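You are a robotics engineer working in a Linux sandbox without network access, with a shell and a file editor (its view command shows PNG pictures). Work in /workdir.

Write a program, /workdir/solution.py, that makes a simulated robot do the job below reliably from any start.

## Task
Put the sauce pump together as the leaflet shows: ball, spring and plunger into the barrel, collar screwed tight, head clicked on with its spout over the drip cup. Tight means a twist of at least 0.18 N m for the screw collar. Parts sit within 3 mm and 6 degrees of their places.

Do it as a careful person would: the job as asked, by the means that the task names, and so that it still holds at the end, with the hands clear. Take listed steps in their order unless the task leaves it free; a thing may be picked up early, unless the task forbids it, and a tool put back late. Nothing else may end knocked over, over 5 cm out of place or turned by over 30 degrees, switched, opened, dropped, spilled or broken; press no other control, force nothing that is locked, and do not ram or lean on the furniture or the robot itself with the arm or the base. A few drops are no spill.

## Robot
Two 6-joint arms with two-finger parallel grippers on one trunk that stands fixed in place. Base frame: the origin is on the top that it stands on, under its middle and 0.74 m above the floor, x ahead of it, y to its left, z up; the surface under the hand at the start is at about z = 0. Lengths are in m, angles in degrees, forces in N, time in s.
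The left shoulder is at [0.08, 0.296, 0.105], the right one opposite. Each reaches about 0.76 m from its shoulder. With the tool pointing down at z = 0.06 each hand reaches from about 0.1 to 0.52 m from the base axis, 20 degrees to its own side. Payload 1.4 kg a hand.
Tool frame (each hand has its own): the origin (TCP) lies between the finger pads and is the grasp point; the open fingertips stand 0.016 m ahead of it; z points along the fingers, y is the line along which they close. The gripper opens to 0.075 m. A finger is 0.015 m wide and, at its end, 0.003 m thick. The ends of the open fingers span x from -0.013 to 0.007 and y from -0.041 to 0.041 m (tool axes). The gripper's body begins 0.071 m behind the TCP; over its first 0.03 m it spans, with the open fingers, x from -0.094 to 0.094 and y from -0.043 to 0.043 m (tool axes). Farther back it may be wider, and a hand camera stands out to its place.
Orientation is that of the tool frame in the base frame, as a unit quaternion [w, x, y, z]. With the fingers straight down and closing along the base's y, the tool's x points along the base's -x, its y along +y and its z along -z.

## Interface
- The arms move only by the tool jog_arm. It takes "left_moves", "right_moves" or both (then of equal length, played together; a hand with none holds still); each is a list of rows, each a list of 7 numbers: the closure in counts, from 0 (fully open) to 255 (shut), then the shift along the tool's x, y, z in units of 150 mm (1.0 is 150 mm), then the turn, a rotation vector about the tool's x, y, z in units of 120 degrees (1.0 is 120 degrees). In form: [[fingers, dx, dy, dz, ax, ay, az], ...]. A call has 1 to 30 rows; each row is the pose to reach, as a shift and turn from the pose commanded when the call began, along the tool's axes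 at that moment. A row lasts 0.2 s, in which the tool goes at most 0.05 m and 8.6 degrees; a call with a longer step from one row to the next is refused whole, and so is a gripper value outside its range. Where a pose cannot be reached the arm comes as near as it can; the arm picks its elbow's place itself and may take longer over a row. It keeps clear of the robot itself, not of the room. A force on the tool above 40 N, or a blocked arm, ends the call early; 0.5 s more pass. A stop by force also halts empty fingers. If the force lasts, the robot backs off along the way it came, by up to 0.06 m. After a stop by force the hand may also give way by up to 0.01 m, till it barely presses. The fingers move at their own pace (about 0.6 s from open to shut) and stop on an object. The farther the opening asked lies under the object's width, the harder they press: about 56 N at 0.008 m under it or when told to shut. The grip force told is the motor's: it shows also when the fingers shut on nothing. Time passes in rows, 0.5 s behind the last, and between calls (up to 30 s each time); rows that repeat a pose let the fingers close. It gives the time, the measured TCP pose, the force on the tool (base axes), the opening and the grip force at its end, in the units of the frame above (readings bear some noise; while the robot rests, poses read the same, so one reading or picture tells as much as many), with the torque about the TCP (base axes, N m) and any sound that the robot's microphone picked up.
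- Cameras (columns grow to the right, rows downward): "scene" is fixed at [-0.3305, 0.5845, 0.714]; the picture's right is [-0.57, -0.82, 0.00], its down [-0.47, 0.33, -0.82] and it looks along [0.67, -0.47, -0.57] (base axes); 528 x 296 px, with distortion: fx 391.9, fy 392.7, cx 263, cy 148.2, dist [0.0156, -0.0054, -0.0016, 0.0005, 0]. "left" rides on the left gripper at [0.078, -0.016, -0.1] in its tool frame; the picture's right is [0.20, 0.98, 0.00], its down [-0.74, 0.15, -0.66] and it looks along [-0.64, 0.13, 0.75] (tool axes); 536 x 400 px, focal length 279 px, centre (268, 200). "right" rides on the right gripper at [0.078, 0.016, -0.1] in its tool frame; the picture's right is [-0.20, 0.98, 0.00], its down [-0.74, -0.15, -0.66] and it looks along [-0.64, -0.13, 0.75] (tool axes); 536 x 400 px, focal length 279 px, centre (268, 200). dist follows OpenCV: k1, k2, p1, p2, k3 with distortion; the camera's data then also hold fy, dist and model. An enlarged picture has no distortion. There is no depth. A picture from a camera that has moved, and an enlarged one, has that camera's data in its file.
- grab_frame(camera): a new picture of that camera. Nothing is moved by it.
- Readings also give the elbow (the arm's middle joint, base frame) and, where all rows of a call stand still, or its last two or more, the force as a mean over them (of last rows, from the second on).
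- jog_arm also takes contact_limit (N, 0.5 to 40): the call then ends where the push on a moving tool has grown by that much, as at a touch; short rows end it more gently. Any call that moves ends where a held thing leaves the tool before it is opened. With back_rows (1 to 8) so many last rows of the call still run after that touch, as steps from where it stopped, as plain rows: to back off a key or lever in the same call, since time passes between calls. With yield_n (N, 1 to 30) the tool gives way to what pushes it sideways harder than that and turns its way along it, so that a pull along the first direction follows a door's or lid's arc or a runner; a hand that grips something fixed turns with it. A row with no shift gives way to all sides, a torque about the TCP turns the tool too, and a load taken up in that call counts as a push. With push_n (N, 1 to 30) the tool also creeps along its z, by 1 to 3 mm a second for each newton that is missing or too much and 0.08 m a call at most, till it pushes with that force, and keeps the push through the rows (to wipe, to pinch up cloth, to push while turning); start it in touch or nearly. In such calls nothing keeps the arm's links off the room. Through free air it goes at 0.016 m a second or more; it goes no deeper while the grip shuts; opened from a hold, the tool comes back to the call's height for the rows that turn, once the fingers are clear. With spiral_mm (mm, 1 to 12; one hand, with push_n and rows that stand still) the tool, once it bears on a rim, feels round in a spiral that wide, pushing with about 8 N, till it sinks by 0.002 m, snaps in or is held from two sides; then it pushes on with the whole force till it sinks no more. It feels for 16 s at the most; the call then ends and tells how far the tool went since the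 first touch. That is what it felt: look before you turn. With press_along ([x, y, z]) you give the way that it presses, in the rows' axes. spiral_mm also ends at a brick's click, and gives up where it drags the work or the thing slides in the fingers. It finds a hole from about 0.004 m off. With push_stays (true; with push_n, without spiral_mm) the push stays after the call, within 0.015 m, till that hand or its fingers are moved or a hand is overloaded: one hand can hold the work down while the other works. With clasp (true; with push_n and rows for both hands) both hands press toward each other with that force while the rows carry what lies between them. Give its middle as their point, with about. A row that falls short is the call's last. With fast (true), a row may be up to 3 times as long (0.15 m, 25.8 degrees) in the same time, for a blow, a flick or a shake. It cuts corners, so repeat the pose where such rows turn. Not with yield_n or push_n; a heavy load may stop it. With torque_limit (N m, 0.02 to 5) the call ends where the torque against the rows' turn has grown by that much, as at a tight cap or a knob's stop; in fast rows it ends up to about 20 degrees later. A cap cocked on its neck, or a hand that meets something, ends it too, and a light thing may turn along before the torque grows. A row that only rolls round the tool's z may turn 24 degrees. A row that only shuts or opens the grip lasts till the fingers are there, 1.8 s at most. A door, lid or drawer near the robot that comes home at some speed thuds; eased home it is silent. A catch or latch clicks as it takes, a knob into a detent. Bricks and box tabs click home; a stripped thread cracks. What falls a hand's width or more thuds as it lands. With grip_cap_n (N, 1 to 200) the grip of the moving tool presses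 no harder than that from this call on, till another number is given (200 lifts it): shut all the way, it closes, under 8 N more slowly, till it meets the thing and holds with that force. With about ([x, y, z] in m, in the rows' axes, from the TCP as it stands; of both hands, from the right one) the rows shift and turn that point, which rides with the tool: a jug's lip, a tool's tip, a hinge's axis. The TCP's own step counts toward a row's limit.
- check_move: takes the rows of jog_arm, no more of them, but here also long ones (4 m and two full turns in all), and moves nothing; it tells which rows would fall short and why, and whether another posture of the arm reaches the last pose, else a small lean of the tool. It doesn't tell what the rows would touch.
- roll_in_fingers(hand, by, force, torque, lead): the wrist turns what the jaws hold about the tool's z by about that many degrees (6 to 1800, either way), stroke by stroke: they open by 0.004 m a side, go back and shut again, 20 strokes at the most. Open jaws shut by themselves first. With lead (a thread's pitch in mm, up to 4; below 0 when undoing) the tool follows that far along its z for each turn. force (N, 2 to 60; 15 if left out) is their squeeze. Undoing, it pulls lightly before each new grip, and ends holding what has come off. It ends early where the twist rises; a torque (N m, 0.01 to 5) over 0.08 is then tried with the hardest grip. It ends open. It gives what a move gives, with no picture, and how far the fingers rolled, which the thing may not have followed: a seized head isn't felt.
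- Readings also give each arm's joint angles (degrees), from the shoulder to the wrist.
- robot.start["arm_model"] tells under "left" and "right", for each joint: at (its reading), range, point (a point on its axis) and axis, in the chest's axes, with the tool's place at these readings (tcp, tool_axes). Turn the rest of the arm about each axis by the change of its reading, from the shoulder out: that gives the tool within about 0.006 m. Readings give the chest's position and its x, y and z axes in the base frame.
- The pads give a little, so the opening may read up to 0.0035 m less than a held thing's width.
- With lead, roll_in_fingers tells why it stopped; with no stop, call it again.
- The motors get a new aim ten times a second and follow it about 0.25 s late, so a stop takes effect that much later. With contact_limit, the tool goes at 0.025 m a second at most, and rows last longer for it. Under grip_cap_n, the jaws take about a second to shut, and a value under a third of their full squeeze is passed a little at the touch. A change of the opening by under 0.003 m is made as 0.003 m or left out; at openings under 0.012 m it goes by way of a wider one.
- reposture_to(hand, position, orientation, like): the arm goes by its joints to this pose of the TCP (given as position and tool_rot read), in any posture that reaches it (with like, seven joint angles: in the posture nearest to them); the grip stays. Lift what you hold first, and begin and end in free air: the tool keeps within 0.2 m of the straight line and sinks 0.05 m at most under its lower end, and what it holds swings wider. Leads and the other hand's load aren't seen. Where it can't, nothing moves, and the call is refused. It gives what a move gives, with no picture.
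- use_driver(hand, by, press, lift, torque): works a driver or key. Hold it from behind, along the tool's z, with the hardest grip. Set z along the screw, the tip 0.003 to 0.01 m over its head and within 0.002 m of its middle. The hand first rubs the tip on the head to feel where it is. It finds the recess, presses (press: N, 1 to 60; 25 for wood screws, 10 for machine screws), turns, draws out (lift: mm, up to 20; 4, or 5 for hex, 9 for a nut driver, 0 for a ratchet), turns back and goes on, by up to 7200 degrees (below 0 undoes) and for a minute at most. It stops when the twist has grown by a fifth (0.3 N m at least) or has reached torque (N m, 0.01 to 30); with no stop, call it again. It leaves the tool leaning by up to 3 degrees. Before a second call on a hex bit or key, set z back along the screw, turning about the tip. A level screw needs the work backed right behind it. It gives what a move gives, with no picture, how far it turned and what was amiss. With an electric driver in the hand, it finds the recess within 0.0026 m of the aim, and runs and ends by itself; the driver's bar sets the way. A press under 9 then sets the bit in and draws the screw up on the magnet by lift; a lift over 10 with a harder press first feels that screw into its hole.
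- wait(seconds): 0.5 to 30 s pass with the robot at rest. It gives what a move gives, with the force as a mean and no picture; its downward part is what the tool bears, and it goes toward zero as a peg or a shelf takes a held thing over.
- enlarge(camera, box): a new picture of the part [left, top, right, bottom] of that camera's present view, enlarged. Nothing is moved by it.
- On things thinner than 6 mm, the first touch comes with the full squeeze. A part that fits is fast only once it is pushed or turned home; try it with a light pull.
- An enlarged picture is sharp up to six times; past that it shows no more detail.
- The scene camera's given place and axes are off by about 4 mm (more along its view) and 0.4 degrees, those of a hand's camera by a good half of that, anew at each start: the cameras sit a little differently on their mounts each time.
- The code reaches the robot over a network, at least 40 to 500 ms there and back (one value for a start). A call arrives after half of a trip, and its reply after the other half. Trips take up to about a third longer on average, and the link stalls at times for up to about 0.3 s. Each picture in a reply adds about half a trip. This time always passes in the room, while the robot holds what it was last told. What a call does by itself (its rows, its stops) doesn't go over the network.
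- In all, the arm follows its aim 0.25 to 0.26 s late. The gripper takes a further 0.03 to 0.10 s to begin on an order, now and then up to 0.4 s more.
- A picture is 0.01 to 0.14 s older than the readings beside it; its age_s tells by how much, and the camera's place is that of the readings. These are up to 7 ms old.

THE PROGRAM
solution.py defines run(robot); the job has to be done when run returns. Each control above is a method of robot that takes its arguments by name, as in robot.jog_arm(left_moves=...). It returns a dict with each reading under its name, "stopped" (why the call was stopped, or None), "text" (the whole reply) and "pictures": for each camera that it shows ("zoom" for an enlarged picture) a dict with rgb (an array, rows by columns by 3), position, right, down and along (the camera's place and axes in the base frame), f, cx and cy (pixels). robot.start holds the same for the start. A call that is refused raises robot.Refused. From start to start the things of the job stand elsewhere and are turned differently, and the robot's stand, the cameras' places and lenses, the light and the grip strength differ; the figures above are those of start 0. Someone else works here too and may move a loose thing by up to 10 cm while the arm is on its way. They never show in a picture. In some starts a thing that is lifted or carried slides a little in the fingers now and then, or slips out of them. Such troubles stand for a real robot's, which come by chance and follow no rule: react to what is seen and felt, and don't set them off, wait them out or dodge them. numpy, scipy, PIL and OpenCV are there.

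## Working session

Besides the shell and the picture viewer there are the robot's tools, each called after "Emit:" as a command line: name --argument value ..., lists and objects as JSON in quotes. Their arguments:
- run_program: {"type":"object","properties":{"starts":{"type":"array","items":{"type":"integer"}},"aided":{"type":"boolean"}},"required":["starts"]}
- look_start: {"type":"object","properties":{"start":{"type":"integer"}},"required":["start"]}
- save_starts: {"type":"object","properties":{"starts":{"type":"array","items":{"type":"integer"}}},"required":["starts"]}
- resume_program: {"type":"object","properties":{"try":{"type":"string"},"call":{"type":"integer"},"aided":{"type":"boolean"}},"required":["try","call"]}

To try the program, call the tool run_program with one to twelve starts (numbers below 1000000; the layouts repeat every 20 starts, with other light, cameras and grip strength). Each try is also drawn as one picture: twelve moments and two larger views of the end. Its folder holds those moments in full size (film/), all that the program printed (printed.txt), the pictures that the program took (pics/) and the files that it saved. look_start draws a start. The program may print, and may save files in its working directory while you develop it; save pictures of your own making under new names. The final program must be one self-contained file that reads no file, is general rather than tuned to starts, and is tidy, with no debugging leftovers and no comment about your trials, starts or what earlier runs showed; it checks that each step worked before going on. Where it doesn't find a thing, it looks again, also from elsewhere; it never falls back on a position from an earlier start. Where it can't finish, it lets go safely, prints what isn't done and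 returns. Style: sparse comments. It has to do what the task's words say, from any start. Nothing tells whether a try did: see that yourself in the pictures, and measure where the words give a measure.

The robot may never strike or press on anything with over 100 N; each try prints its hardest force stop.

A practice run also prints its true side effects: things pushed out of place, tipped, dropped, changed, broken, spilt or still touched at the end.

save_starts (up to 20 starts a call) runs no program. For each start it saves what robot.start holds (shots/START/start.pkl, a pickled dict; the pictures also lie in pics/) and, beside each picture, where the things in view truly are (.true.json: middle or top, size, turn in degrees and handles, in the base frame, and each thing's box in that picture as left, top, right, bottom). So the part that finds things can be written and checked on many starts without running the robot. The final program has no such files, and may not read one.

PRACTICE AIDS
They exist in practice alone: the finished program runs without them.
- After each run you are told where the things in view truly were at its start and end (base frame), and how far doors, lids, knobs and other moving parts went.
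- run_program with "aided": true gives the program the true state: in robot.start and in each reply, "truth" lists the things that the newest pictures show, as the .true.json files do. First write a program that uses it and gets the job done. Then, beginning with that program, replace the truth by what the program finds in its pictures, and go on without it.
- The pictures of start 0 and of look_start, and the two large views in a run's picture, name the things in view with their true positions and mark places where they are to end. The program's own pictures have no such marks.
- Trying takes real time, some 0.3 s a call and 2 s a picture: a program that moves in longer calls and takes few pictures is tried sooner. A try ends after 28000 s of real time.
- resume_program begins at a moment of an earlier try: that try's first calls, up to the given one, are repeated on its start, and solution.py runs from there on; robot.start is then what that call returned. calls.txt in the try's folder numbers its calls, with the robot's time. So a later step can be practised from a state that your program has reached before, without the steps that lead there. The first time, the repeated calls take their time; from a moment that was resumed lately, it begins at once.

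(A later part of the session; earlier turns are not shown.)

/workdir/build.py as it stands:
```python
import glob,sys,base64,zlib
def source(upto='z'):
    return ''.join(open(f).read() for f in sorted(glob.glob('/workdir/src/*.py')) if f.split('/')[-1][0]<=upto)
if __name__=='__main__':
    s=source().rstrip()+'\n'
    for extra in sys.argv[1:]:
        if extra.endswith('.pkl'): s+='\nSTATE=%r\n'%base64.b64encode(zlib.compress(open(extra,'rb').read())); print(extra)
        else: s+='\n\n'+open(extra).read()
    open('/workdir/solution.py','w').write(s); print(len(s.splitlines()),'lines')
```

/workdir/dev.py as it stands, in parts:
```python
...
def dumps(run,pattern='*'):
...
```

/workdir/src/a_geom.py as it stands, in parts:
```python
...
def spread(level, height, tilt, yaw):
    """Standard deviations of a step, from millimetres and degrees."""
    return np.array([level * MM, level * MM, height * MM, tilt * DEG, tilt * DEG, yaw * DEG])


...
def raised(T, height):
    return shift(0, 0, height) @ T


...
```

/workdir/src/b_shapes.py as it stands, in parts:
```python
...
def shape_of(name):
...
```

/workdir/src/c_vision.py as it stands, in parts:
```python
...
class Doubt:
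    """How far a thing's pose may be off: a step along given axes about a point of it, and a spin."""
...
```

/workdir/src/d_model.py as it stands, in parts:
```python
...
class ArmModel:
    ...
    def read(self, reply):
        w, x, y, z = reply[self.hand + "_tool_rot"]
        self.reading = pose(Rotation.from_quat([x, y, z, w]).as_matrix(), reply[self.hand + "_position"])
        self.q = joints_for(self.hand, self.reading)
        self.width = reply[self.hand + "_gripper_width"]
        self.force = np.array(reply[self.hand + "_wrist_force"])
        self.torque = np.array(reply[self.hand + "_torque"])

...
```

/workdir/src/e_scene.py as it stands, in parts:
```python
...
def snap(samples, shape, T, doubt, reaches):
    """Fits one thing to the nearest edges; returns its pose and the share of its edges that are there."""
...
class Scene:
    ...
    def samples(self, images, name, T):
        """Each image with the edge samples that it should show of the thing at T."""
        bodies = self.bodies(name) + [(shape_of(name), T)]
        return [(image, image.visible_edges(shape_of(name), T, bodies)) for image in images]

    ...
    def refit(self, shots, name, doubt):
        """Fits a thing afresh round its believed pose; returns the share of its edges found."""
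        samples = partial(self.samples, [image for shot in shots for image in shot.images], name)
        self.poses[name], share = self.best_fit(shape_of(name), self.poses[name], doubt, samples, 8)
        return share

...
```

Emit:
run_program --starts '[14,15,16,17,18,19,28,25]' --aided true

```text
start 14: the program ran to its end; ended at 1217 s after 740 calls; force stops 0; side effects: none; picture: runs/023_start14/film.png
truly, at the start (base frame, m): sauce pump jar middle [0.28, 0.048, 0.054], turned 100.0 degrees; square pump lid middle [0.247, 0.28, 0.026], turned -36.0 degrees; pump barrel middle [0.408, 0.31, 0.069], turned 99.0 degrees; valve ball middle [0.395, -0.14, 0.027], turned -90.0 degrees; pump spring middle [0.469, -0.124, 0.011], turned 94.0 degrees; pump plunger middle [0.366, 0.294, 0.078], turned -84.0 degrees; portion ring middle [0.373, -0.083, 0.015], turned -108.0 degrees; drip cup middle [0.222, -0.102, 0.024], turned 93.0 degrees; screw collar middle [0.308, -0.111, 0.027], turned -68.0 degrees; spout head middle [0.29, -0.185, 0.022], turned -90.0 degrees; left pump board middle [0.311, 0.245, 0.02], turned -84.0 degrees; sauce pump leaflet middle [0.551, 0.302, 0.133], turned -90.0 degrees; right pump board middle [0.315, -0.14, 0.016], turned -90.0 degrees; napkin middle [0.399, -0.529, 0.021], its own corners [[0.52, -0.515, 0.001], [0.462, -0.596, 0.001], [0.266, -0.547, 0.001], [0.421, -0.435, 0.015]], 26% lying open
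truly, at the end (base frame, m): sauce pump jar middle [0.28, 0.048, 0.054], turned 100.0 degrees; square pump lid middle [0.242, 0.042, 0.117], turned -79.0 degrees; pump barrel middle [0.242, 0.042, 0.088], turned 48.0 degrees; valve ball middle [0.242, 0.042, 0.042], turned -61.0 degrees; pump spring middle [0.242, 0.043, 0.07], turned 67.0 degrees; portion ring middle [0.242, 0.042, 0.161], turned -77.0 degrees; drip cup middle [0.344, 0.06, 0.021], turned -24.0 degrees; screw collar middle [0.242, 0.042, 0.137], turned -60.0 degrees; spout head middle [0.286, 0.051, 0.212], turned 101.0 degrees; left pump board middle [0.311, 0.245, 0.02], turned -84.0 degrees; right pump board middle [0.315, -0.136, 0.016], turned -88.0 degrees; napkin middle [0.399, -0.529, 0.021], its own corners [[0.52, -0.515, 0.001], [0.462, -0.596, 0.001], [0.266, -0.547, 0.001], [0.421, -0.435, 0.015]], 26% lying open; sauce pump leaflet middle [0.551, 0.302, 0.133], turned -90.0 degrees
built 9 cpu 233

start 15: the program ran to its end; ended at 1132 s after 689 calls; force stops 0; side effects: none; picture: runs/023_start15/film.png
truly, at the start (base frame, m): sauce pump jar middle [0.253, 0.103, 0.054], turned 93.0 degrees; square pump lid middle [0.236, 0.311, 0.026], turned 28.0 degrees; pump barrel middle [0.292, 0.428, 0.017], turned -166.0 degrees; pump spring middle [0.413, -0.054, 0.039], turned -13.0 degrees; pump plunger middle [0.375, 0.323, 0.078], turned -92.0 degrees; portion ring middle [0.198, -0.003, 0.011], turned 60.0 degrees; drip cup middle [0.218, -0.07, 0.024], turned -10.0 degrees; screw collar middle [0.322, -0.036, 0.027], turned 83.0 degrees; spout head middle [0.29, -0.135, 0.022], turned -90.0 degrees; left pump board middle [0.314, 0.282, 0.02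], turned -92.0 degrees; sauce pump leaflet middle [0.568, 0.396, 0.133], turned -85.0 degrees; napkin middle [0.399, -0.479, 0.021], its own corners [[0.52, -0.465, 0.001], [0.462, -0.546, 0.001], [0.266, -0.497, 0.001], [0.421, -0.385, 0.015]], 26% lying open; right pump board middle [0.315, -0.09, 0.016], turned -90.0 degrees
truly, at the end (base frame, m): sauce pump jar middle [0.253, 0.104, 0.054], turned 93.0 degrees; square pump lid middle [0.215, 0.102, 0.117], turned 3.0 degrees; pump barrel middle [0.215, 0.103, 0.088], turned 0.0 degrees; valve ball middle [0.215, 0.103, 0.042], turned 26.0 degrees; pump spring middle [0.214, 0.103, 0.07], turned -22.0 degrees; pump plunger middle [0.215, 0.103, 0.157], turned -147.0 degrees; portion ring middle [0.215, 0.103, 0.161], turned 1.0 degrees; drip cup middle [0.316, 0.107, 0.021], turned 77.0 degrees; screw collar middle [0.215, 0.102, 0.137], turned 86.0 degrees; spout head middle [0.259, 0.106, 0.212], turned 94.0 degrees; left pump board middle [0.314, 0.282, 0.02], turned -92.0 degrees; napkin middle [0.399, -0.479, 0.021], its own corners [[0.52, -0.465, 0.001], [0.462, -0.546, 0.001], [0.266, -0.497, 0.001], [0.421, -0.385, 0.015]], 26% lying open; right pump board middle [0.315, -0.09, 0.016], turned -90.0 degrees; sauce pump leaflet middle [0.568, 0.396, 0.133], turned -85.0 degrees
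Setback: the fingers do not get round the ring
built 9 cpu 236

start 16: the program ran to its end; ended at 1042 s after 655 calls; force stops 0; side effects: none; picture: runs/023_start16/film.png
truly, at the start (base frame, m): sauce pump jar middle [0.276, 0.095, 0.054], turned -91.0 degrees; square pump lid middle [0.21, 0.269, 0.026], turned -133.0 degrees; pump barrel middle [0.371, 0.186, 0.062], turned 111.0 degrees; valve ball middle [0.345, -0.09, 0.027], turned -90.0 degrees; pump spring middle [0.294, -0.188, 0.03], turned 77.0 degrees; pump plunger middle [0.317, 0.34, 0.078], turned -89.0 degrees; portion ring middle [0.37, -0.146, 0.015], turned -116.0 degrees; drip cup middle [0.193, -0.05, 0.024], turned -90.0 degrees; screw collar middle [0.273, -0.033, 0.027], turned -175.0 degrees; spout head middle [0.24, -0.135, 0.022], turned -90.0 degrees; left pump board middle [0.258, 0.296, 0.02], turned -89.0 degrees; sauce pump leaflet middle [0.531, 0.396, 0.133], turned -84.0 degrees; napkin middle [0.349, -0.479, 0.021], its own corners [[0.47, -0.465, 0.001], [0.412, -0.546, 0.001], [0.216, -0.497, 0.001], [0.371, -0.385, 0.015]], 26% lying open; right pump board middle [0.265, -0.09, 0.016], turned -90.0 degrees
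truly, at the end (base frame, m): sauce pump jar middle [0.276, 0.095, 0.054], turned -91.0 degrees; square pump lid middle [0.314, 0.093, 0.117], turned 179.0 degrees; pump barrel middle [0.315, 0.094, 0.088], turned 133.0 degrees; valve ball middle [0.315, 0.094, 0.042], turned -117.0 degrees; pump spring middle [0.314, 0.094, 0.07], turned 98.0 degrees; pump plunger middle [0.313, 0.094, 0.157], turned -131.0 degrees; portion ring middle [0.314, 0.094, 0.161], turned -107.0 degrees; drip cup middle [0.213, 0.096, 0.021], turned -79.0 degrees; screw collar middle [0.314, 0.093, 0.137], turned 172.0 degrees; spout head middle [0.267, 0.095, 0.211], turned -91.0 degrees; left pump board middle [0.258, 0.297, 0.02], turned -88.0 degrees; napkin middle [0.349, -0.479, 0.021], its own corners [[0.47, -0.465, 0.001], [0.412, -0.546, 0.001], [0.216, -0.497, 0.001], [0.371, -0.385, 0.015]], 26% lying open; right pump board middle [0.265, -0.09, 0.016], turned -90.0 degrees; sauce pump leaflet middle [0.531, 0.396, 0.133], turned -84.0 degrees
built 9 cpu 229

start 17: the program ran to its end; ended at 1144 s after 654 calls; force stops 0; side effects: none; picture: runs/023_start17/film.png
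truly, at the start (base frame, m): sauce pump jar middle [0.236, 0.044, 0.054], turned -94.0 degrees; square pump lid middle [0.207, 0.215, 0.026], turned 97.0 degrees; pump barrel middle [0.327, 0.195, 0.071], turned -92.0 degrees; pump spring middle [0.425, -0.045, 0.011], turned 94.0 degrees; pump plunger middle [0.329, 0.279, 0.078], turned -92.0 degrees; portion ring middle [0.393, -0.222, 0.006], turned -33.0 degrees; drip cup middle [0.166, -0.115, 0.024], turned -169.0 degrees; screw collar middle [0.289, -0.096, 0.027], turned -98.0 degrees; spout head middle [0.24, -0.185, 0.022], turned -90.0 degrees; sauce pump leaflet middle [0.512, 0.333, 0.133], turned -87.0 degrees; left pump board middle [0.268, 0.239, 0.02], turned -92.0 degrees; right pump board middle [0.265, -0.14, 0.016], turned -90.0 degrees; napkin middle [0.349, -0.529, 0.021], its own corners [[0.47, -0.515, 0.001], [0.412, -0.596, 0.001], [0.216, -0.547, 0.001], [0.371, -0.435, 0.015]], 26% lying open
truly, at the end (base frame, m): sauce pump jar middle [0.236, 0.044, 0.054], turned -94.0 degrees; square pump lid middle [0.274, 0.042, 0.117], turned -5.0 degrees; pump barrel middle [0.274, 0.042, 0.088], turned -127.0 degrees; valve ball middle [0.274, 0.042, 0.042], turned -38.0 degrees; pump spring middle [0.275, 0.042, 0.07], turned -175.0 degrees; pump plunger middle [0.274, 0.042, 0.157], turned -140.0 degrees; portion ring middle [0.273, 0.042, 0.161], turned 12.0 degrees; drip cup middle [0.172, 0.049, 0.021], turned -143.0 degrees; screw collar middle [0.274, 0.042, 0.137], turned -91.0 degrees; spout head middle [0.23, 0.045, 0.212], turned -94.0 degrees; left pump board middle [0.268, 0.239, 0.02], turned -92.0 degrees; right pump board middle [0.265, -0.14, 0.016], turned -90.0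 degrees; sauce pump leaflet middle [0.512, 0.333, 0.133], turned -87.0 degrees; napkin middle [0.349, -0.529, 0.021], its own corners [[0.47, -0.515, 0.001], [0.412, -0.596, 0.001], [0.216, -0.547, 0.001], [0.371, -0.435, 0.015]], 26% lying open
Setback: the head is not where it was
built 9 cpu 241

start 18: the program ran to its end; ended at 2078 s after 950 calls; force stops 0; side effects: none; picture: runs/023_start18/film.png
truly, at the start (base frame, m): sauce pump jar middle [0.25, 0.14, 0.054], turned -83.0 degrees; square pump lid middle [0.187, 0.345, 0.026], turned 171.0 degrees; pump barrel middle [0.325, 0.298, 0.071], turned -92.0 degrees; pump plunger middle [0.325, 0.382, 0.078], turned -90.0 degrees; portion ring middle [0.366, -0.138, 0.006], turned -120.0 degrees; drip cup middle [0.19, 0.009, 0.024], turned 6.0 degrees; screw collar middle [0.27, 0.002, 0.027], turned -90.0 degrees; spout head middle [0.24, -0.085, 0.022], turned -90.0 degrees; left pump board middle [0.266, 0.34, 0.02], turned -90.0 degrees; napkin middle [0.349, -0.429, 0.021], its own corners [[0.47, -0.415, 0.001], [0.412, -0.496, 0.001], [0.216, -0.447, 0.001], [0.371, -0.335, 0.015]], 26% lying open; sauce pump leaflet middle [0.501, 0.443, 0.133], turned -88.0 degrees; right pump board middle [0.265, -0.04, 0.016], turned -90.0 degrees
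truly, at the end (base frame, m): sauce pump jar middle [0.25, 0.14, 0.054], turned -83.0 degrees; square pump lid middle [0.287, 0.145, 0.117], turned 97.0 degrees; drip cup middle [0.224, -0.012, 0.024], turned 95.0 degrees; left pump board middle [0.266, 0.34, 0.02], turned -90.0 degrees; napkin middle [0.349, -0.429, 0.021], its own corners [[0.47, -0.415, 0.001], [0.412, -0.496, 0.001], [0.216, -0.447, 0.001], [0.371, -0.335, 0.015]], 26% lying open; sauce pump leaflet middle [0.501, 0.443, 0.133], turned -88.0 degrees; right pump board middle [0.265, -0.04, 0.016], turned -90.0 degrees
Setback: the left arm was stopped: stopped in row 5 (left hand): the held thing left the tool; the commanded pose is now the measured one
Setback: the spring does not go in
Setback: the left arm cannot reach
Setback: the left arm cannot reach
Setback: the left arm cannot reach
Setback: the left arm cannot reach
Setback: the left arm cannot reach
Setback: the left arm cannot reach
Setback: the left arm cannot reach
GIVING UP the cup could not be put in its place
built 8 cpu 417

start 19: the program ran to its end; ended at 1412 s after 817 calls; force stops 0; side effects: none; picture: runs/023_start19/film.png
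truly, at the start (base frame, m): sauce pump jar middle [0.263, 0.068, 0.054], turned -92.0 degrees; square pump lid middle [0.222, 0.263, 0.026], turned 92.0 degrees; pump barrel middle [0.364, 0.256, 0.069], turned -158.0 degrees; valve ball middle [0.345, -0.14, 0.027], turned -90.0 degrees; pump spring middle [0.352, -0.042, 0.03], turned -111.0 degrees; pump plunger middle [0.312, 0.305, 0.078], turned -79.0 degrees; portion ring middle [0.307, -0.233, 0.012], turned -90.0 degrees; drip cup middle [0.139, -0.055, 0.021], turned -88.0 degrees; screw collar middle [0.27, -0.098, 0.027], turned -90.0 degrees; spout head middle [0.24, -0.185, 0.022], turned -90.0 degrees; sauce pump leaflet middle [0.518, 0.281, 0.133], turned -94.0 degrees; left pump board middle [0.257, 0.256, 0.02], turned -83.0 degrees; right pump board middle [0.265, -0.14, 0.016], turned -90.0 degrees; napkin middle [0.349, -0.529, 0.021], its own corners [[0.47, -0.515, 0.001], [0.412, -0.596, 0.001], [0.216, -0.547, 0.001], [0.371, -0.435, 0.015]], 26% lying open
truly, at the end (base frame, m): sauce pump jar middle [0.263, 0.068, 0.054], turned -92.0 degrees; square pump lid middle [0.301, 0.066, 0.117], turned -2.0 degrees; pump barrel middle [0.301, 0.066, 0.088], turned -176.0 degrees; valve ball middle [0.301, 0.066, 0.042], turned -63.0 degrees; pump spring middle [0.302, 0.066, 0.07], turned -101.0 degrees; pump plunger middle [0.302, 0.066, 0.157], turned -132.0 degrees; portion ring middle [0.301, 0.067, 0.161], turned 18.0 degrees; drip cup middle [0.199, 0.07, 0.021], turned 89.0 degrees; screw collar middle [0.301, 0.066, 0.137], turned -90.0 degrees; spout head middle [0.257, 0.068, 0.213], turned -92.0 degrees; left pump board middle [0.257, 0.256, 0.02], turned -83.0 degrees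; right pump board middle [0.265, -0.14, 0.016], turned -90.0 degrees; sauce pump leaflet middle [0.518, 0.281, 0.133], turned -94.0 degrees; napkin middle [0.349, -0.529, 0.021], its own corners [[0.47, -0.515, 0.001], [0.412, -0.596, 0.001], [0.216, -0.547, 0.001], [0.371, -0.435, 0.015]], 26% lying open
Setback: the cup does not go in
built 9 cpu 281

start 28: the program ran to its end; ended at 3746 s after 1421 calls; force stops 0; side effects: none; picture: runs/023_start28/film.png
truly, at the start (base frame, m): sauce pump jar middle [0.319, -0.059, 0.054], turned -93.0 degrees; square pump lid middle [0.196, 0.108, 0.025], turned 146.0 degrees; pump barrel middle [0.401, 0.29, 0.017], turned 10.0 degrees; valve ball middle [0.395, -0.24, 0.027], turned -90.0 degrees; pump spring middle [0.415, -0.187, 0.039], turned 134.0 degrees; pump plunger middle [0.375, 0.182, 0.078], turned -90.0 degrees; portion ring middle [0.426, -0.318, 0.015], turned 1.0 degrees; drip cup middle [0.243, -0.2, 0.024], turned -90.0 degrees; screw collar middle [0.32, -0.198, 0.027], turned -90.0 degrees; spout head middle [0.293, -0.311, 0.016], turned 142.0 degrees; right pump board middle [0.315, -0.24, 0.016], turned -90.0 degrees; left pump board middle [0.315, 0.14, 0.02], turned -90.0 degrees; sauce pump leaflet middle [0.582, 0.183, 0.133], turned -83.0 degrees; napkin middle [0.399, -0.629, 0.021], its own corners [[0.52, -0.615, 0.001], [0.462, -0.696, 0.001], [0.266, -0.647, 0.001], [0.421, -0.535, 0.015]], 26% lying open
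truly, at the end (base frame, m): sauce pump jar middle [0.319, -0.059, 0.054], turned -93.0 degrees; square pump lid middle [0.357, -0.061, 0.117], turned 87.0 degrees; pump barrel middle [0.356, -0.061, 0.089], turned -62.0 degrees; pump spring middle [0.356, -0.061, 0.071], turned 160.0 degrees; pump plunger middle [0.375, 0.182, 0.078], turned -90.0 degrees; portion ring middle [0.426, -0.318, 0.015], turned 1.0 degrees; drip cup middle [0.243, -0.2, 0.024], turned -90.0 degrees; screw collar middle [0.32, -0.198, 0.027], turned -90.0 degrees; spout head middle [0.293, -0.311, 0.016], turned 142.0 degrees; right pump board middle [0.315, -0.24, 0.016], turned -90.0 degrees; left pump board middle [0.315, 0.14, 0.02], turned -90.0 degrees; sauce pump leaflet middle [0.582, 0.183, 0.133], turned -83.0 degrees; napkin middle [0.399, -0.629, 0.021], its own corners [[0.52, -0.615, 0.001], [0.462, -0.696, 0.001], [0.266, -0.647, 0.001], [0.421, -0.535, 0.015]], 26% lying open
Setback: the ball has shifted in the fingers
Setback: the spring is nowhere to be seen
Setback: the spring is nowhere to be seen
Setback: the spring is nowhere to be seen
Setback: the spring is nowhere to be seen
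Setback: the spring is nowhere to be seen
Setback: the spring is nowhere to be seen
Setback: the spring is nowhere to be seen
GIVING UP the spring could not be put in its place
built 3 cpu 984

start 25: the program ran to its end; ended at 1400 s after 672 calls; force stops 0; side effects: none; picture: runs/023_start25/film.png
truly, at the start (base frame, m): sauce pump jar middle [0.207, 0.05, 0.054], turned -95.0 degrees; square pump lid middle [0.197, 0.212, 0.026], turned -110.0 degrees; pump barrel middle [0.355, 0.387, 0.017], turned 173.0 degrees; valve ball middle [0.395, -0.14, 0.027], turned -90.0 degrees; pump spring middle [0.424, -0.078, 0.039], turned -52.0 degrees; pump plunger middle [0.378, 0.278, 0.078], turned -93.0 degrees; portion ring middle [0.408, -0.233, 0.012], turned 75.0 degrees; drip cup middle [0.191, -0.086, 0.022], turned -19.0 degrees; screw collar middle [0.331, -0.165, 0.027], turned -8.0 degrees; spout head middle [0.221, -0.176, 0.016], turned 77.0 degrees; left pump board middle [0.316, 0.239, 0.02], turned -93.0 degrees; sauce pump leaflet middle [0.586, 0.308, 0.133], turned -85.0 degrees; right pump board middle [0.315, -0.14, 0.016], turned -90.0 degrees; napkin middle [0.399, -0.529, 0.021], its own corners [[0.52, -0.515, 0.001], [0.462, -0.596, 0.001], [0.266, -0.547, 0.001], [0.421, -0.435, 0.015]], 26% lying open
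truly, at the end (base frame, m): sauce pump jar middle [0.207, 0.05, 0.054], turned -95.0 degrees; square pump lid middle [0.245, 0.046, 0.117], turned -95.0 degrees; pump barrel middle [0.245, 0.047, 0.088], turned -20.0 degrees; valve ball middle [0.245, 0.047, 0.042], turned -96.0 degrees; pump spring middle [0.245, 0.047, 0.07], turned -21.0 degrees; pump plunger middle [0.245, 0.046, 0.157], turned -141.0 degrees; portion ring middle [0.245, 0.046, 0.161], turned -150.0 degrees; drip cup middle [0.144, 0.056, 0.021], turned -173.0 degrees; screw collar middle [0.245, 0.046, 0.137], turned 10.0 degrees; spout head middle [0.201, 0.051, 0.212], turned -96.0 degrees; left pump board middle [0.316, 0.239, 0.02], turned -93.0 degrees; right pump board middle [0.315, -0.14, 0.016], turned -90.0 degrees; napkin middle [0.399, -0.529, 0.021], its own corners [[0.52, -0.515, 0.001], [0.462, -0.596, 0.001], [0.266, -0.547, 0.001], [0.421, -0.435, 0.015]], 26% lying open; sauce pump leaflet middle [0.586, 0.308, 0.133], turned -85.0 degrees
Setback: the collar is not where it was
built 9 cpu 261
```

```bash
cd /workdir; python3 st.py '023_*' | cut -c1-1300
```

```text
023_start14 46:+barrel~3 52:+spring~2 58:+ball~2 =survey| 70:Gl12 L0.5 C1/0/0/0 =lid| 113:Gl38 L1.0 C1/-0/0/0 =barrel| 191:Gr20 L117.3 ♪thud C1/-0/0/0 =ball| 234:Gr98 L74.7 C2/0/0/0 =spring| 287:Gl32 L-0.4 C0/-1/0/0 =plunger| 339:Gr38 L9.1 C1/9/0/0 384:screw C1/0/0/0 =collar| 479:Gr32 L5.7 C1/-1/2/0 =ring| 529:Gr5 530:set_down 554:Gl32 L9.2 ♪snap C2/-1/0/0 =head| 610:Gl38 L5.5 643:wiggle cup L4.6 L4.9 689:wiggle cup L5.2 L4.4 710:wiggle cup L1.6 C1/0/1/0 =cup| C0/-1/0/0 =head| C1/-0/1/0 =cup| 

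023_start15 46:+barrel~3 53:+spring~2 59:+ball~1 =survey| 71:Gl12 L5.5 96:wiggle lid L5.0 L0.3 C1/0/0/0 =lid| 136:Gl60 L2.0 C1/-0/1/0 =barrel| 201:Gr26 L116.9 ♪thud C1/-0/0/0 =ball| 245:Gl26 L74.4 C1/1/0/0 =spring| 296:Gl32 L-0.4 C0/-1/0/0 =plunger| 347:Gr38 L9.1 C2/9/0/0 392:screw C2/0/0/0 =collar| 490!the fingers do not get round the ring 490:find ring 504:+ring~1 517:Gr52 L17.2 C1/-1/1/0 =ring| 567:Gr5 568:set_down 592:Gl32 L9.1 ♪snap C0/-1/1/0 =head| 640:Gr45 L0.2 C1/0/0/0 =cup| C0/-1/1/0 =head| C1/1/0/0 =cup| 

023_start16 46:+barrel~2 53:+spring~2 59:+ball~2 =survey| 71:Gl12 L2.1 C0/2/2/0 =lid| 127:Gl32 L-0.6 C0/-0/0/0 =barrel| 192:Gl20 L117.4 ♪thud C1/-0/0/0 =ball| 244:Gl32 L74.6 C1/0/0/0 =spring| 295:Gl32 L-0.6 C0/-1/0/0 =plunger| 346:Gr45 L8.7 C1/9/0/0 392:screw C1/-1/0/0 =collar| 489:Gl32 L41.5 515:wiggle ring L5.4 C0/-1/1/0 =ring| 543:Gl32 L10.5 ♪snap C4/1/2/0 =head| 590:Gl52 L-0.4 C2/-0/1/0 =cup| C0/0/2/0 =head| C0/-0/1/0 =cup| 

023_start17 46:+barrel~1 53:+spring~3 59:+ball~4 =survey| 71:Gl12 L-0.4 C1/-0/0/0 =lid| 114:Gl32 L1.4 C0/-0/0/0 =barrel| 178:Gr20 L116.4 ♪thud C0/-0/0/0 =ball| 221:Gr98 L73.9 C3/-2/0/0 =spring| 274:Gl32 L-0.3 C0/-1/0/0 =plunger| 325:Gr38 L9.2 C0/9/0/0 372:screw C1/-0/0/0 =collar| 471:Gr32 L4.3 C1/-0/2/0 =ring| 514!the head is not where it was 514:find head 526:+head~3 538:Gl32 L9.3 ♪snap C2/-1/1/0 =head| 586:Gl45 L0.5 C1/-0/1/0 =cup| C0/-1/1/0 =head| C1/0/0/0 =cup| 

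023_start18 45:+barrel~3 51:+spring~3 59:+ball~2 =survey| 70:Gl12 72!the left arm was stopped: stopped in row 5 (left hand): the held thing left the tool; the commanded pose is now the measured one 73:find lid 84:+lid~2 95:Gl12 L-0.1 C1/0/0/0 =lid| 139:Gl38 L0.5 C1/-0/0/0 =barrel| 202:Gl20 L117.6 ♪thud C1/-0/0/0 =ball| 252:Gl80 L109.9 274:wiggle spring L109.4 L109.2 294:wiggle spring L109.4 L109.3 314:wiggle spring L109.8 319!the spring does not go in 320:set_down 331:find spring 342:+spring~3 353:Gl60 L74.6 C0/-2/0/0 =spring| 402:Gl32 L-0.1 C0/-1/0/0 =plunger| 453:Gl32 L8.9 C0/9/0/0 498:screw C1/0/0/0 =collar| 590:Gl32 L6.1 C1/-1/2/0 =ring| 640:Gl32 L8.3 ♪snap C1/-1/0/0 =head| 688:Gr45 691!the left arm cannot reach 692:set_down 702:find cup 716:+cup~1 727:Gr45 730!the left arm cannot reach 731:set_down 742:find cup 757:+cup~2 769:Gr45 772!the left arm cannot reach 773:set_down 784:find cup 798:+cup~2 809:Gr45 812!the left arm cannot reach 813:set_down 824:find cup 840:+cup~0 851:Gr45 853!the left arm cannot reach 854:set_down 865:find cup 881:+cup~2 892:Gr45 895!the left arm cannot reach 896:set_down 907:find cup 922:+cup~1 934:Gr45 937!the left arm cannot reach 937!the cup could not be put in its place 938:set_down 

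023_start19 46:+barrel~2 54:+spring~1 61:+ball~2 =survey| 73:Gl5 L-0.1 C0/0/0/0 =lid| 129:Gl32 L70.0 C2/-0/0/0 =barrel| 180:Gr20 L117.8 ♪thud C0/-0/0/0 =ball| 222:Gr26 L73.3 C0/-0/0/0 =spring| 274:Gl26 L-0.8 C0/-1/0/0 =plunger| 325:Gl38 L8.9 C1/9/0/0 371:screw C0/0/0/0 =collar| 466:Gr32 L6.1 C0/-1/2/0 =ring| 518:Gl26 L8.4 ♪snap C3/-3/1/0 555:settle_head 567:Gl26 C1/-1/0/0 =head| 596:Gr45 L8.2 643:wiggle cup L5.9 L10.3 662:wiggle cup L6.8 L9.7 695:wiggle cup L4.9 702!the cup does not go in 703:set_down 714:find cup 729:+cup~2 740:Gr45 L5.6 764:wiggle cup L3.9 L4.1 785:wiggle cup L2.4 C1/0/0/0 =cup| C2/-2/0/2 =head| C1/-0/1/0 =cup| 

023_start25 46:+barrel~3 53:+spring~3 59:+ball~2 =survey| 71:Gl12 L0.1 C0/-0/0/0 =lid| 118:Gl60 L0.3 C1/-0/1/0 =barrel| 181:Gr20 L117.2 ♪thud C0/-0/0/0 =ball| 225:Gr26 L74.1 C1/-1/0/0 =spring| 276:Gl32 L-0.5 C0/-1/0/0 =plunger| 320!the collar is not where it was 320:find collar 332:+collar~3 342:Gr38 L8.8 C0/9/0/0 388:screw C2/0/0/0 =collar| 488:Gr32 L5.5 C1/-1/1/0 =ring| 539:Gr5 540:set_down 565:Gl45 L9.6 ♪snap C2/-0/0/2 =head| 614:Gr38 L-0.2 C1/0/1/0 =cup| C0/-0/0/2 =head| C1/0/0/0 =cup| 

023_start28 46:+barrel~2 53:+spring~1 59:+ball~2 =survey| 71:Gr12 L0.8 C1/1/0/0 =lid| 117:Gl52 L6.4 C0/-0/0/0 =barrel| 181:Gr20 188!the ball has shifted in the fingers 189:set_down 200:find ball 215:-ball~163 223:+ball~2 235:Gr20 L116.2 ♪thud C0/-0/0/0 =ball| 278:Gr26 L73.3 Clost 325:find spring 340:-spring~93 346:-spring~78 353:-spring~1 407:-spring~246 415:-spring~255 422:-spring~218 474:-spring~246 482:-spring~75 490:-spring~1 490!the spring is nowhere to be seen 490:find spring 504:-spring~89 511:-spring~73 517:-spring~180 566:-spring~221 572:-spring~415 579:-spring~237 627:-spring~244 633:-spring~257 639:-spring~410 639!the spring is nowhere to be seen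 639:find spring 654:-spring~82 661:-spring~106 667:-spring~101 714:-spring~245 721:-spring~282 728:-spring~171 779:-spring~275 786:-spring~181 792:-spring~242 792!the spring is nowhere to be seen 792:find spring 806:-spring~66 812:-spring~82 818:-spring~94 868:-spring~221 876:-spring~75 883:-spring~236 934:-spring~292 941:-spring~263 948:-spring~1 948!the spring is nowhere to be seen 948:find spring 963:-spring~82 969:-spring~75 976:-spring~1 1027:-spring~250 1033:-spring~223 1040:-spring~261 1095:-spring~216 1102:-spring~409 1110:-spring~75 1110!the spring is nowhere to be seen 1110:find spring 1125:-spring~79 1132:-spring~10
```

```bash
cd /workdir && cat lg.py af.py fm.py; python3 lg.py 023_start28 300 356 'adjust|check|confirm' 200; for d in runs/02[013]_*; do grep -B12 '< check spring\|< check ball' $d/log.txt | grep -o '\(spring\|ball\) s[0-9.]*/[0-9]*' | tr '\n' ' '; echo ${d:5}; done
```

```text
import sys,glob,re
f=sorted(glob.glob(f'runs/{sys.argv[1]}*/log.txt'),key=len)[0]; a,b=int(sys.argv[2]),int(sys.argv[3]); pat=sys.argv[4] if len(sys.argv)>4 else ''
for l in open(f):
    m=re.match(r'\[(\d+)\]',l)
    if m and a<=int(m[1])<=b and re.search(pat,l):
        l=re.sub(r'\[ +','[',re.sub(r' +',' ',l.rstrip())).replace('; the commanded pose is now the measured one','').replace("'",'').replace('. ',' ').replace(' ]',']')
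        l=re.sub(r'name: [a-z ]+, |size: \[.*?\], |, foot_top_z: \[.*?\]|, box: \[.*?\]','',l)
        print(l[:int(sys.argv[5]) if len(sys.argv)>5 else 300])
import sys,glob,re
# af.py RUN name [a b]: that part's fits
for d in sorted(glob.glob(f'runs/{sys.argv[1]}')):
    a,b=(int(sys.argv[3]),int(sys.argv[4])) if len(sys.argv)>3 else (0,99999); o={}
    for l in open(d+'/log.txt'):
        m=re.match(r'\[(\d+)\] adjust (\[.*?\]) (.*)',l)
        if m and a<=int(m[1])<=b:
            for p in m[3].split(' | '):
                if p.startswith(sys.argv[2]+' '): o[m[1]]=re.sub(r"[' ,]",'',m[2])+re.sub(r'\. ',' ',re.sub(r'\[ ','[',re.sub(' +',' ',re.sub(r'd\[.*?\]','',p[len(sys.argv[2]):].strip()))))
    print(d[5:],'; '.join(f'{k}{v}' for k,v in o.items()))
import sys,glob,cv2,numpy as np
run=glob.glob('runs/'+sys.argv[1])[0]; sc=float(sys.argv[2]); cols=int(sys.argv[3]); ims=[]
for a in sys.argv[4:]:
    n,_,sel=a.partition(':'); im=cv2.imread(f'{run}/fit{int(n):04d}.jpg'); t=[im[:,i:i+536].copy() for i in range(0,im.shape[1],536)]
    for i in (map(int,sel) if sel else range(len(t))):
        if i<len(t): cv2.putText(t[i],f'{n}:{i}',(4,16),0,.5,(0,255,255),2); ims.append(t[i])
while len(ims)%cols: ims.append(np.zeros_like(ims[0]))
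cv2.imwrite('v/a.png',cv2.resize(np.vstack([np.hstack(ims[i:i+cols]) for i in range(0,len(ims),cols)]),None,fx=sc,fy=sc,interpolation=cv2.INTER_AREA if sc<1 else cv2.INTER_CUBIC))
[308] > check spring
[317] adjust [r, l] jar s0.82/491 d[-0 -0.1 -0] err[0.3 0.1 0.5] tilt 0.2/0 | lid s0.83/483 d[0.1 -0.1 -0] err[0.4 0.3 0.8] tilt 0.3/0 | barrel s0.56/265 d[0 -0.1 -0.2] err[0.7 0.1 0.5] tilt 0.1/0 | s
[325] adjust [r, l] jar s0.79/312 d[-0.1 0.2 -0] err[0.2 0.5 0.5] tilt 0.2/0 | lid s0.79/482 d[0 0.1 -0] err[0.2 0.7 1] tilt 0.5/0 | barrel s0.54/220 d[-0 0.1 -0] err[0.7 0.4 0.3] tilt 0.1/0 | spring 
[325] < check spring (lost, spring[0.356, -0.061, 0.071]y160.0t0)
[333] > confirm spring
[340] adjust [r, r] spring s0.19/279 d[0.7 -0.3 -0] err[38.6 -104.1 -50.3] tilt 98.4/0
[340] < confirm spring (False, array([390.6, -124.6, 129.3]), spring[0.356, -0.061, 0.071]y160.0t0)
[340] > confirm spring
[346] adjust [r, r] spring s0.34/1186 d[0.5 1.1 -0.6] err[-5 -21.9 70.5] tilt 18.1/0
[346] < confirm spring (False, array([358.9, -121.7, 120.4]), spring[0.356, -0.061, 0.071]y160.0t0)
[346] > confirm spring
[353] adjust [r, l] spring s0.28/524 d[-2.6 0.4 0.7] err[11.3 -31.9 70.8] tilt 99.7/0
[353] < confirm spring (False, array([357.1, -61.1, 71.5]), spring[0.356, -0.061, 0.071]y160.0t0)
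ball s0.59/200 spring s0.50/1730 020_start0
ball s0.61/200 spring s0.45/1155 020_start12
ball s0.53/200 spring s0.49/1197 020_start13
ball s0.66/165 spring s0.51/2030 020_start2
ball s0.61/200 spring s0.45/1615 020_start3
ball s0.50/200 spring s0.42/1704 020_start9
ball s0.60/200 spring s0.49/785 021_start1
ball s0.61/200 spring s0.50/1996 021_start10
ball s0.55/200 spring s0.45/1601 021_start11
ball s0.68/200 spring s0.54/1851 021_start4
ball s0.60/200 spring s0.50/1094 021_start5
ball s0.62/200 spring s0.43/935 021_start6
ball s0.65/200 spring s0.46/1119 021_start7
ball s0.69/200 spring s0.42/1115 021_start8
ball s0.48/196 spring s0.60/957 023_start14
ball s0.69/200 spring s0.56/1851 023_start15
ball s0.53/200 spring s0.45/1003 023_start16
ball s0.61/200 spring s0.45/970 023_start17
ball s0.71/200 spring s0.55/1927 023_start18
ball s0.63/200 spring s0.45/1099 023_start19
ball s0.68/200 spring s0.54/1119 023_start25
ball s0.66/200 spring s0.39/1268 spring s0.31/626 023_start28
```

```bash
cd /workdir && python3 fm.py 023_start28 0.75 4 317 325
```

```text
(no output)
```

View /workdir/v/a.png

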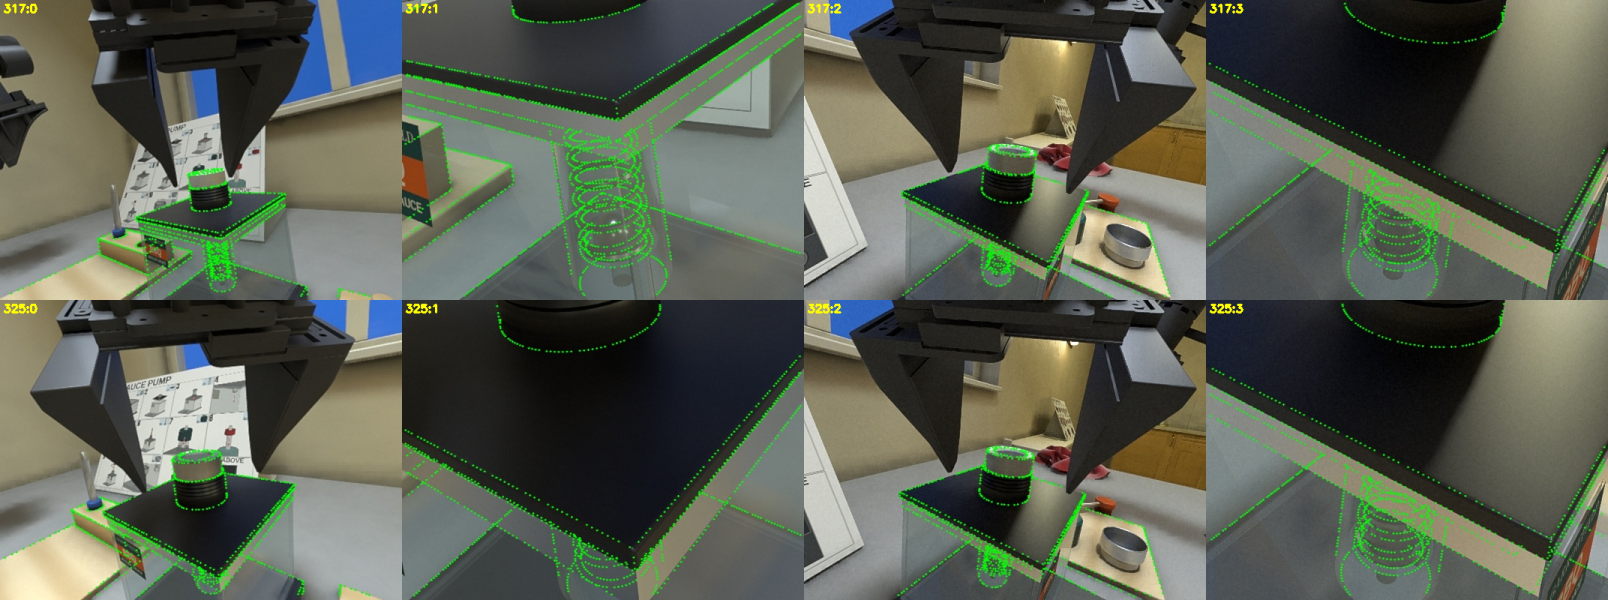

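```bash
cd /workdir && cat > u35.py <<'EOF'
from dev import *
import re
for run in sorted(glob.glob('runs/02[13]_*'))[::1]:
    L=open(run+'/log.txt').read(); m=re.findall(r'\[(\d+)\] < check ball',L)
    if not m: continue
    for d in dumps(run[5:],f'{int(m[0]):04d}_ball'):
        sc=d.scene; ball=sc.poses['ball'].copy(); o=[]
        for name,T in (('ball',ball),('ball',raised(ball,0.018)),('ball',raised(ball,0.028)),('spring',raised(ball,0.006))):
            sc.poses['ball']=ball; keep=sc.poses.get('spring'); sc.poses[name]=T
            doubt=Doubt(spread(1.2,2.5,2,3),90 if name=='spring' else 0.01)
            sc.refit(d.shots,name,doubt); T,s=snap(sc.samples(d.images,name,sc.poses[name]),shape_of(name),sc.poses[name],doubt,(1,.7,.5))
            o.append(s); sc.poses['spring']=keep
        print(run[5:],np.array(o))
EOF
timeout 570 python3 u35.py
```

```text
021_start1 [0.58 0.23 0.28 0.28]
021_start10 [0.61 0.29 0.29 0.28]
021_start11 [0.56 0.37 0.29 0.27]
021_start4 [0.68 0.25 0.34 0.27]
021_start5 [0.61 0.24 0.25 0.22]
021_start6 [0.58 0.34 0.37 0.27]
021_start7 [0.63 0.19 0.19 0.2 ]
021_start8 [0.68 0.21 0.33 0.25]
023_start14 [0.52 0.28 0.23 0.26]
023_start15 [0.68 0.27 0.37 0.25]
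023_start16 [0.53 0.24 0.26 0.22]
023_start17 [0.63 0.27 0.29 0.19]
023_start18 [0.71 0.23 0.29 0.15]
023_start19 [0.63 0.28 0.31 0.26]
023_start25 [0.68 0.26 0.26 0.23]
023_start28 [0.66 0.24 0.28 0.22]
```

```bash
cd /workdir && python3 mv.py 023_start14 612 716 | cut -c1-120 | grep -v '^[0-9]* r' | awk 'NR<32 || NR>62'; python3 af.py 023_start14 cup 600 720
```

```text
614 l 85 [347.7 73.4 50.2] F [4 -0.8 -0.9] w 50.5 
620 l 2 [345.5 68.8 53.8] F [-4.2 1.6 -1.1] w 50.5 
621 l 2 [344.8 68.5 44.9] F [1.5 0.3 0.5] w 50.5 
622 l 1 [344.3 69 42.5] F [0.1 -1 0.1] w 50.5  m[0.4 0.2 1.1]
623 l 1 [344 69.1 41.6] F [0.1 0.3 0.3] w 50.5  m[0.7 0.1 0.4]
624 l 1 [344.3 69.1 40.8] F [-0.4 0.1 0.4] w 50.5  m[0.4 0.1 -0.3]
629 l 2 [344.5 67.7 43.9] F [1.6 -1 0.3] w 50.5 
630 l 1 [344.9 68.1 47] F [1.7 -1 -0.1] w 50.5 
631 l 1 [344.8 67.2 45.9] F [1.1 -0.1 0.9] w 50.5  m[-0.8 0.2 -2.5]
632 l 1 [345.7 66.6 44.8] F [2.5 -1.7 1.2] w 50.5  m[-1.8 1.1 -2.9]
633 l 1 [345.7 66.7 44.3] F [2.1 0.1 1.8] w 50.5  m[-1.8 1 -3.9]
638 l 1 [344.3 69.9 43.6] F [-0.6 0.6 0.8] w 50.5  m[1.6 -1.5 -2.9]
639 l 1 [345.7 68.3 39] F [2.4 -0.4 0.2] w 50.5  m[0.5 -0 0.5]
640 l 1 [346.2 67.8 37.9] F [-0.6 1.1 1] w 50.5  m[-0.1 0.5 -1.7]
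641 l 1 [347.5 68.3 37.3] F [0.8 0.3 3.5] w 50.5  m[-1.5 -0 -3.6]
642 l 1 [347.4 67.9 37.2] F [3.9 -0.2 4.9] w 50.5  m[-1.4 0.4 -6.1]
643 l 1 [347.6 66.8 36.7] F [2.2 0 3.9] w 50.5  m[-1.6 1.6 -8]
643 < lower cup ('5.5', 'cup[0.344, 0.062, 0.026]y-23.0t0')
644 l 16 [347 65.9 35.9] F [1.8 -0.7 1.8] w 50.5 
645 l 1 [346.9 65.9 35.9] F [1.5 0.4 3.3] w 50.5  m[-0.8 2.6 -3.8]
646 l 1 [347.2 65.8 35.9] F [2.8 0.6 3.3] w 50.5  m[-1.2 2.7 -6.3]
647 l 1 [347.3 65.7 35.7] F [3 -0.3 4.5] w 50.5  m[-1.3 2.8 -8.6]
647 < lower cup ('4.6', 'cup[0.344, 0.061, 0.026]y-23.0t0')
648 l 2 [347.9 65.7 36.6] F [0.9 -0.6 -0.2] w 50.5 
649 l 3 [345.7 67.2 51.8] F [-1.1 0.4 -1.6] w 50.5 
650 l 2 [347.3 67 48.7] F [0.8 -0.3 0.4] w 50.5 
651 l 1 [345.6 68.4 41.3] F [-0.2 0.4 0] w 50.5  m[0.6 -0.4 1.7]
652 l 1 [345.6 68.4 41.3] F [-0.3 -0.2 0.1] w 50.5  m[0.6 -0.4 0.1]
653 l 1 [345.8 67.7 40.9] F [0.4 0.6 1.1] w 50.5  m[0.3 0.3 -0.9]
658 l 1 [346.3 66.8 39.5] F [2.4 1.4 2.5] w 50.5  m[-1.2 -0.7 -0.7]
659 l 1 [346.7 66.6 39.3] F [1.6 -0.1 1.8] w 50.5  m[-1.6 -0.4 -1.7]
697 l 1 [345.3 66.7 41.5] F [-1.3 0.8 -0.9] w 50.5  m[1.1 -1.3 2]
698 l 1 [346.9 65.1 41.6] F [1.1 -0.9 -0.8] w 50.5  m[-0.7 0.4 0.4]
699 l 1 [346 65.7 39.5] F [1.7 -1.1 0] w 50.5  m[0.2 -0.2 1.1]
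704 l 1 [345.7 65.9 39.3] F [1.7 0.7 1.2] w 50.5  m[0.6 0 0.3]
705 l 1 [345.8 65.5 38.6] F [0.7 0.3 0.4] w 50.5  m[0.5 0.4 -0.2]
706 l 1 [346.1 65.4 38.4] F [1.7 0.3 1.4] w 50.5  m[0.1 0.6 -0.9]
707 l 1 [345.7 65.7 37.1] F [-0.7 1.9 1.6] w 50.5  m[0.6 0.3 -2]
708 l 1 [346.6 65.2 36] F [-0.2 0.1 0.6] w 50.5  m[-0.5 0.8 -3.5]
709 l 1 [347 65.4 35.8] F [1.9 0.2 3.6] w 50.5  m[-0.9 0.6 -5.8]
710 l 1 [347.1 65.4 35.8] F [2.6 0.9 4.3] w 50.5  m[-1 0.7 -8.2]
710 < lower cup ('4.4', 'cup[0.344, 0.059, 0.026]y-24.0t0')
711 l 16 [346.6 65.1 34] F [1.6 -0.9 1] w 50.5 
712 l 1 [346.6 65.1 34] F [1.5 0 2] w 50.5  m[-0.4 1 -2.8]
713 l 1 [346.9 64.8 34] F [5.7 0 4.9] w 50.5  m[-0.7 1.3 -5.3]
714 l 1 [346.9 64.8 33.6] F [4.6 -0.1 5.5] w 50.5  m[-0.7 1.3 -7.4]
715 l 1 [347.2 65.1 32.8] F [4.3 -0.4 6.3] w 50.5  m[-0.9 1.1 -8.6]
715 < lower cup ('1.6', 'cup[0.344, 0.059, 0.023]y-23.0t1')
716 l 2 [346.7 65.4 33.3] F [2.7 -0.2 0.1] w 50.5 
023_start14 603[l]s0.80/288 err[-0.6 -2.1 0.2] tilt 0.8/0; 619[lr]s0.68/431 err[4 -4.3 1 ] tilt 2.7/1; 628[lr]s0.77/417 err[2 -4.4 1.1] tilt 2.9/3; 637[lr]s0.89/421 err[0.4 -0.9 -0.2] tilt 0.7/1; 657[lr]s0.86/424 err[0.1 -1.6 0.4] tilt 1.2/1; 670[lr]s0.87/441 err[-1 -1 0.2] tilt 0.4/0; 683[lr]s0.86/437 err[-0.4 -0.7 -0.2] tilt 0.3/0; 703[lr]s0.88/434 err[-0.5 -1.8 0 ] tilt 0.1/0
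```

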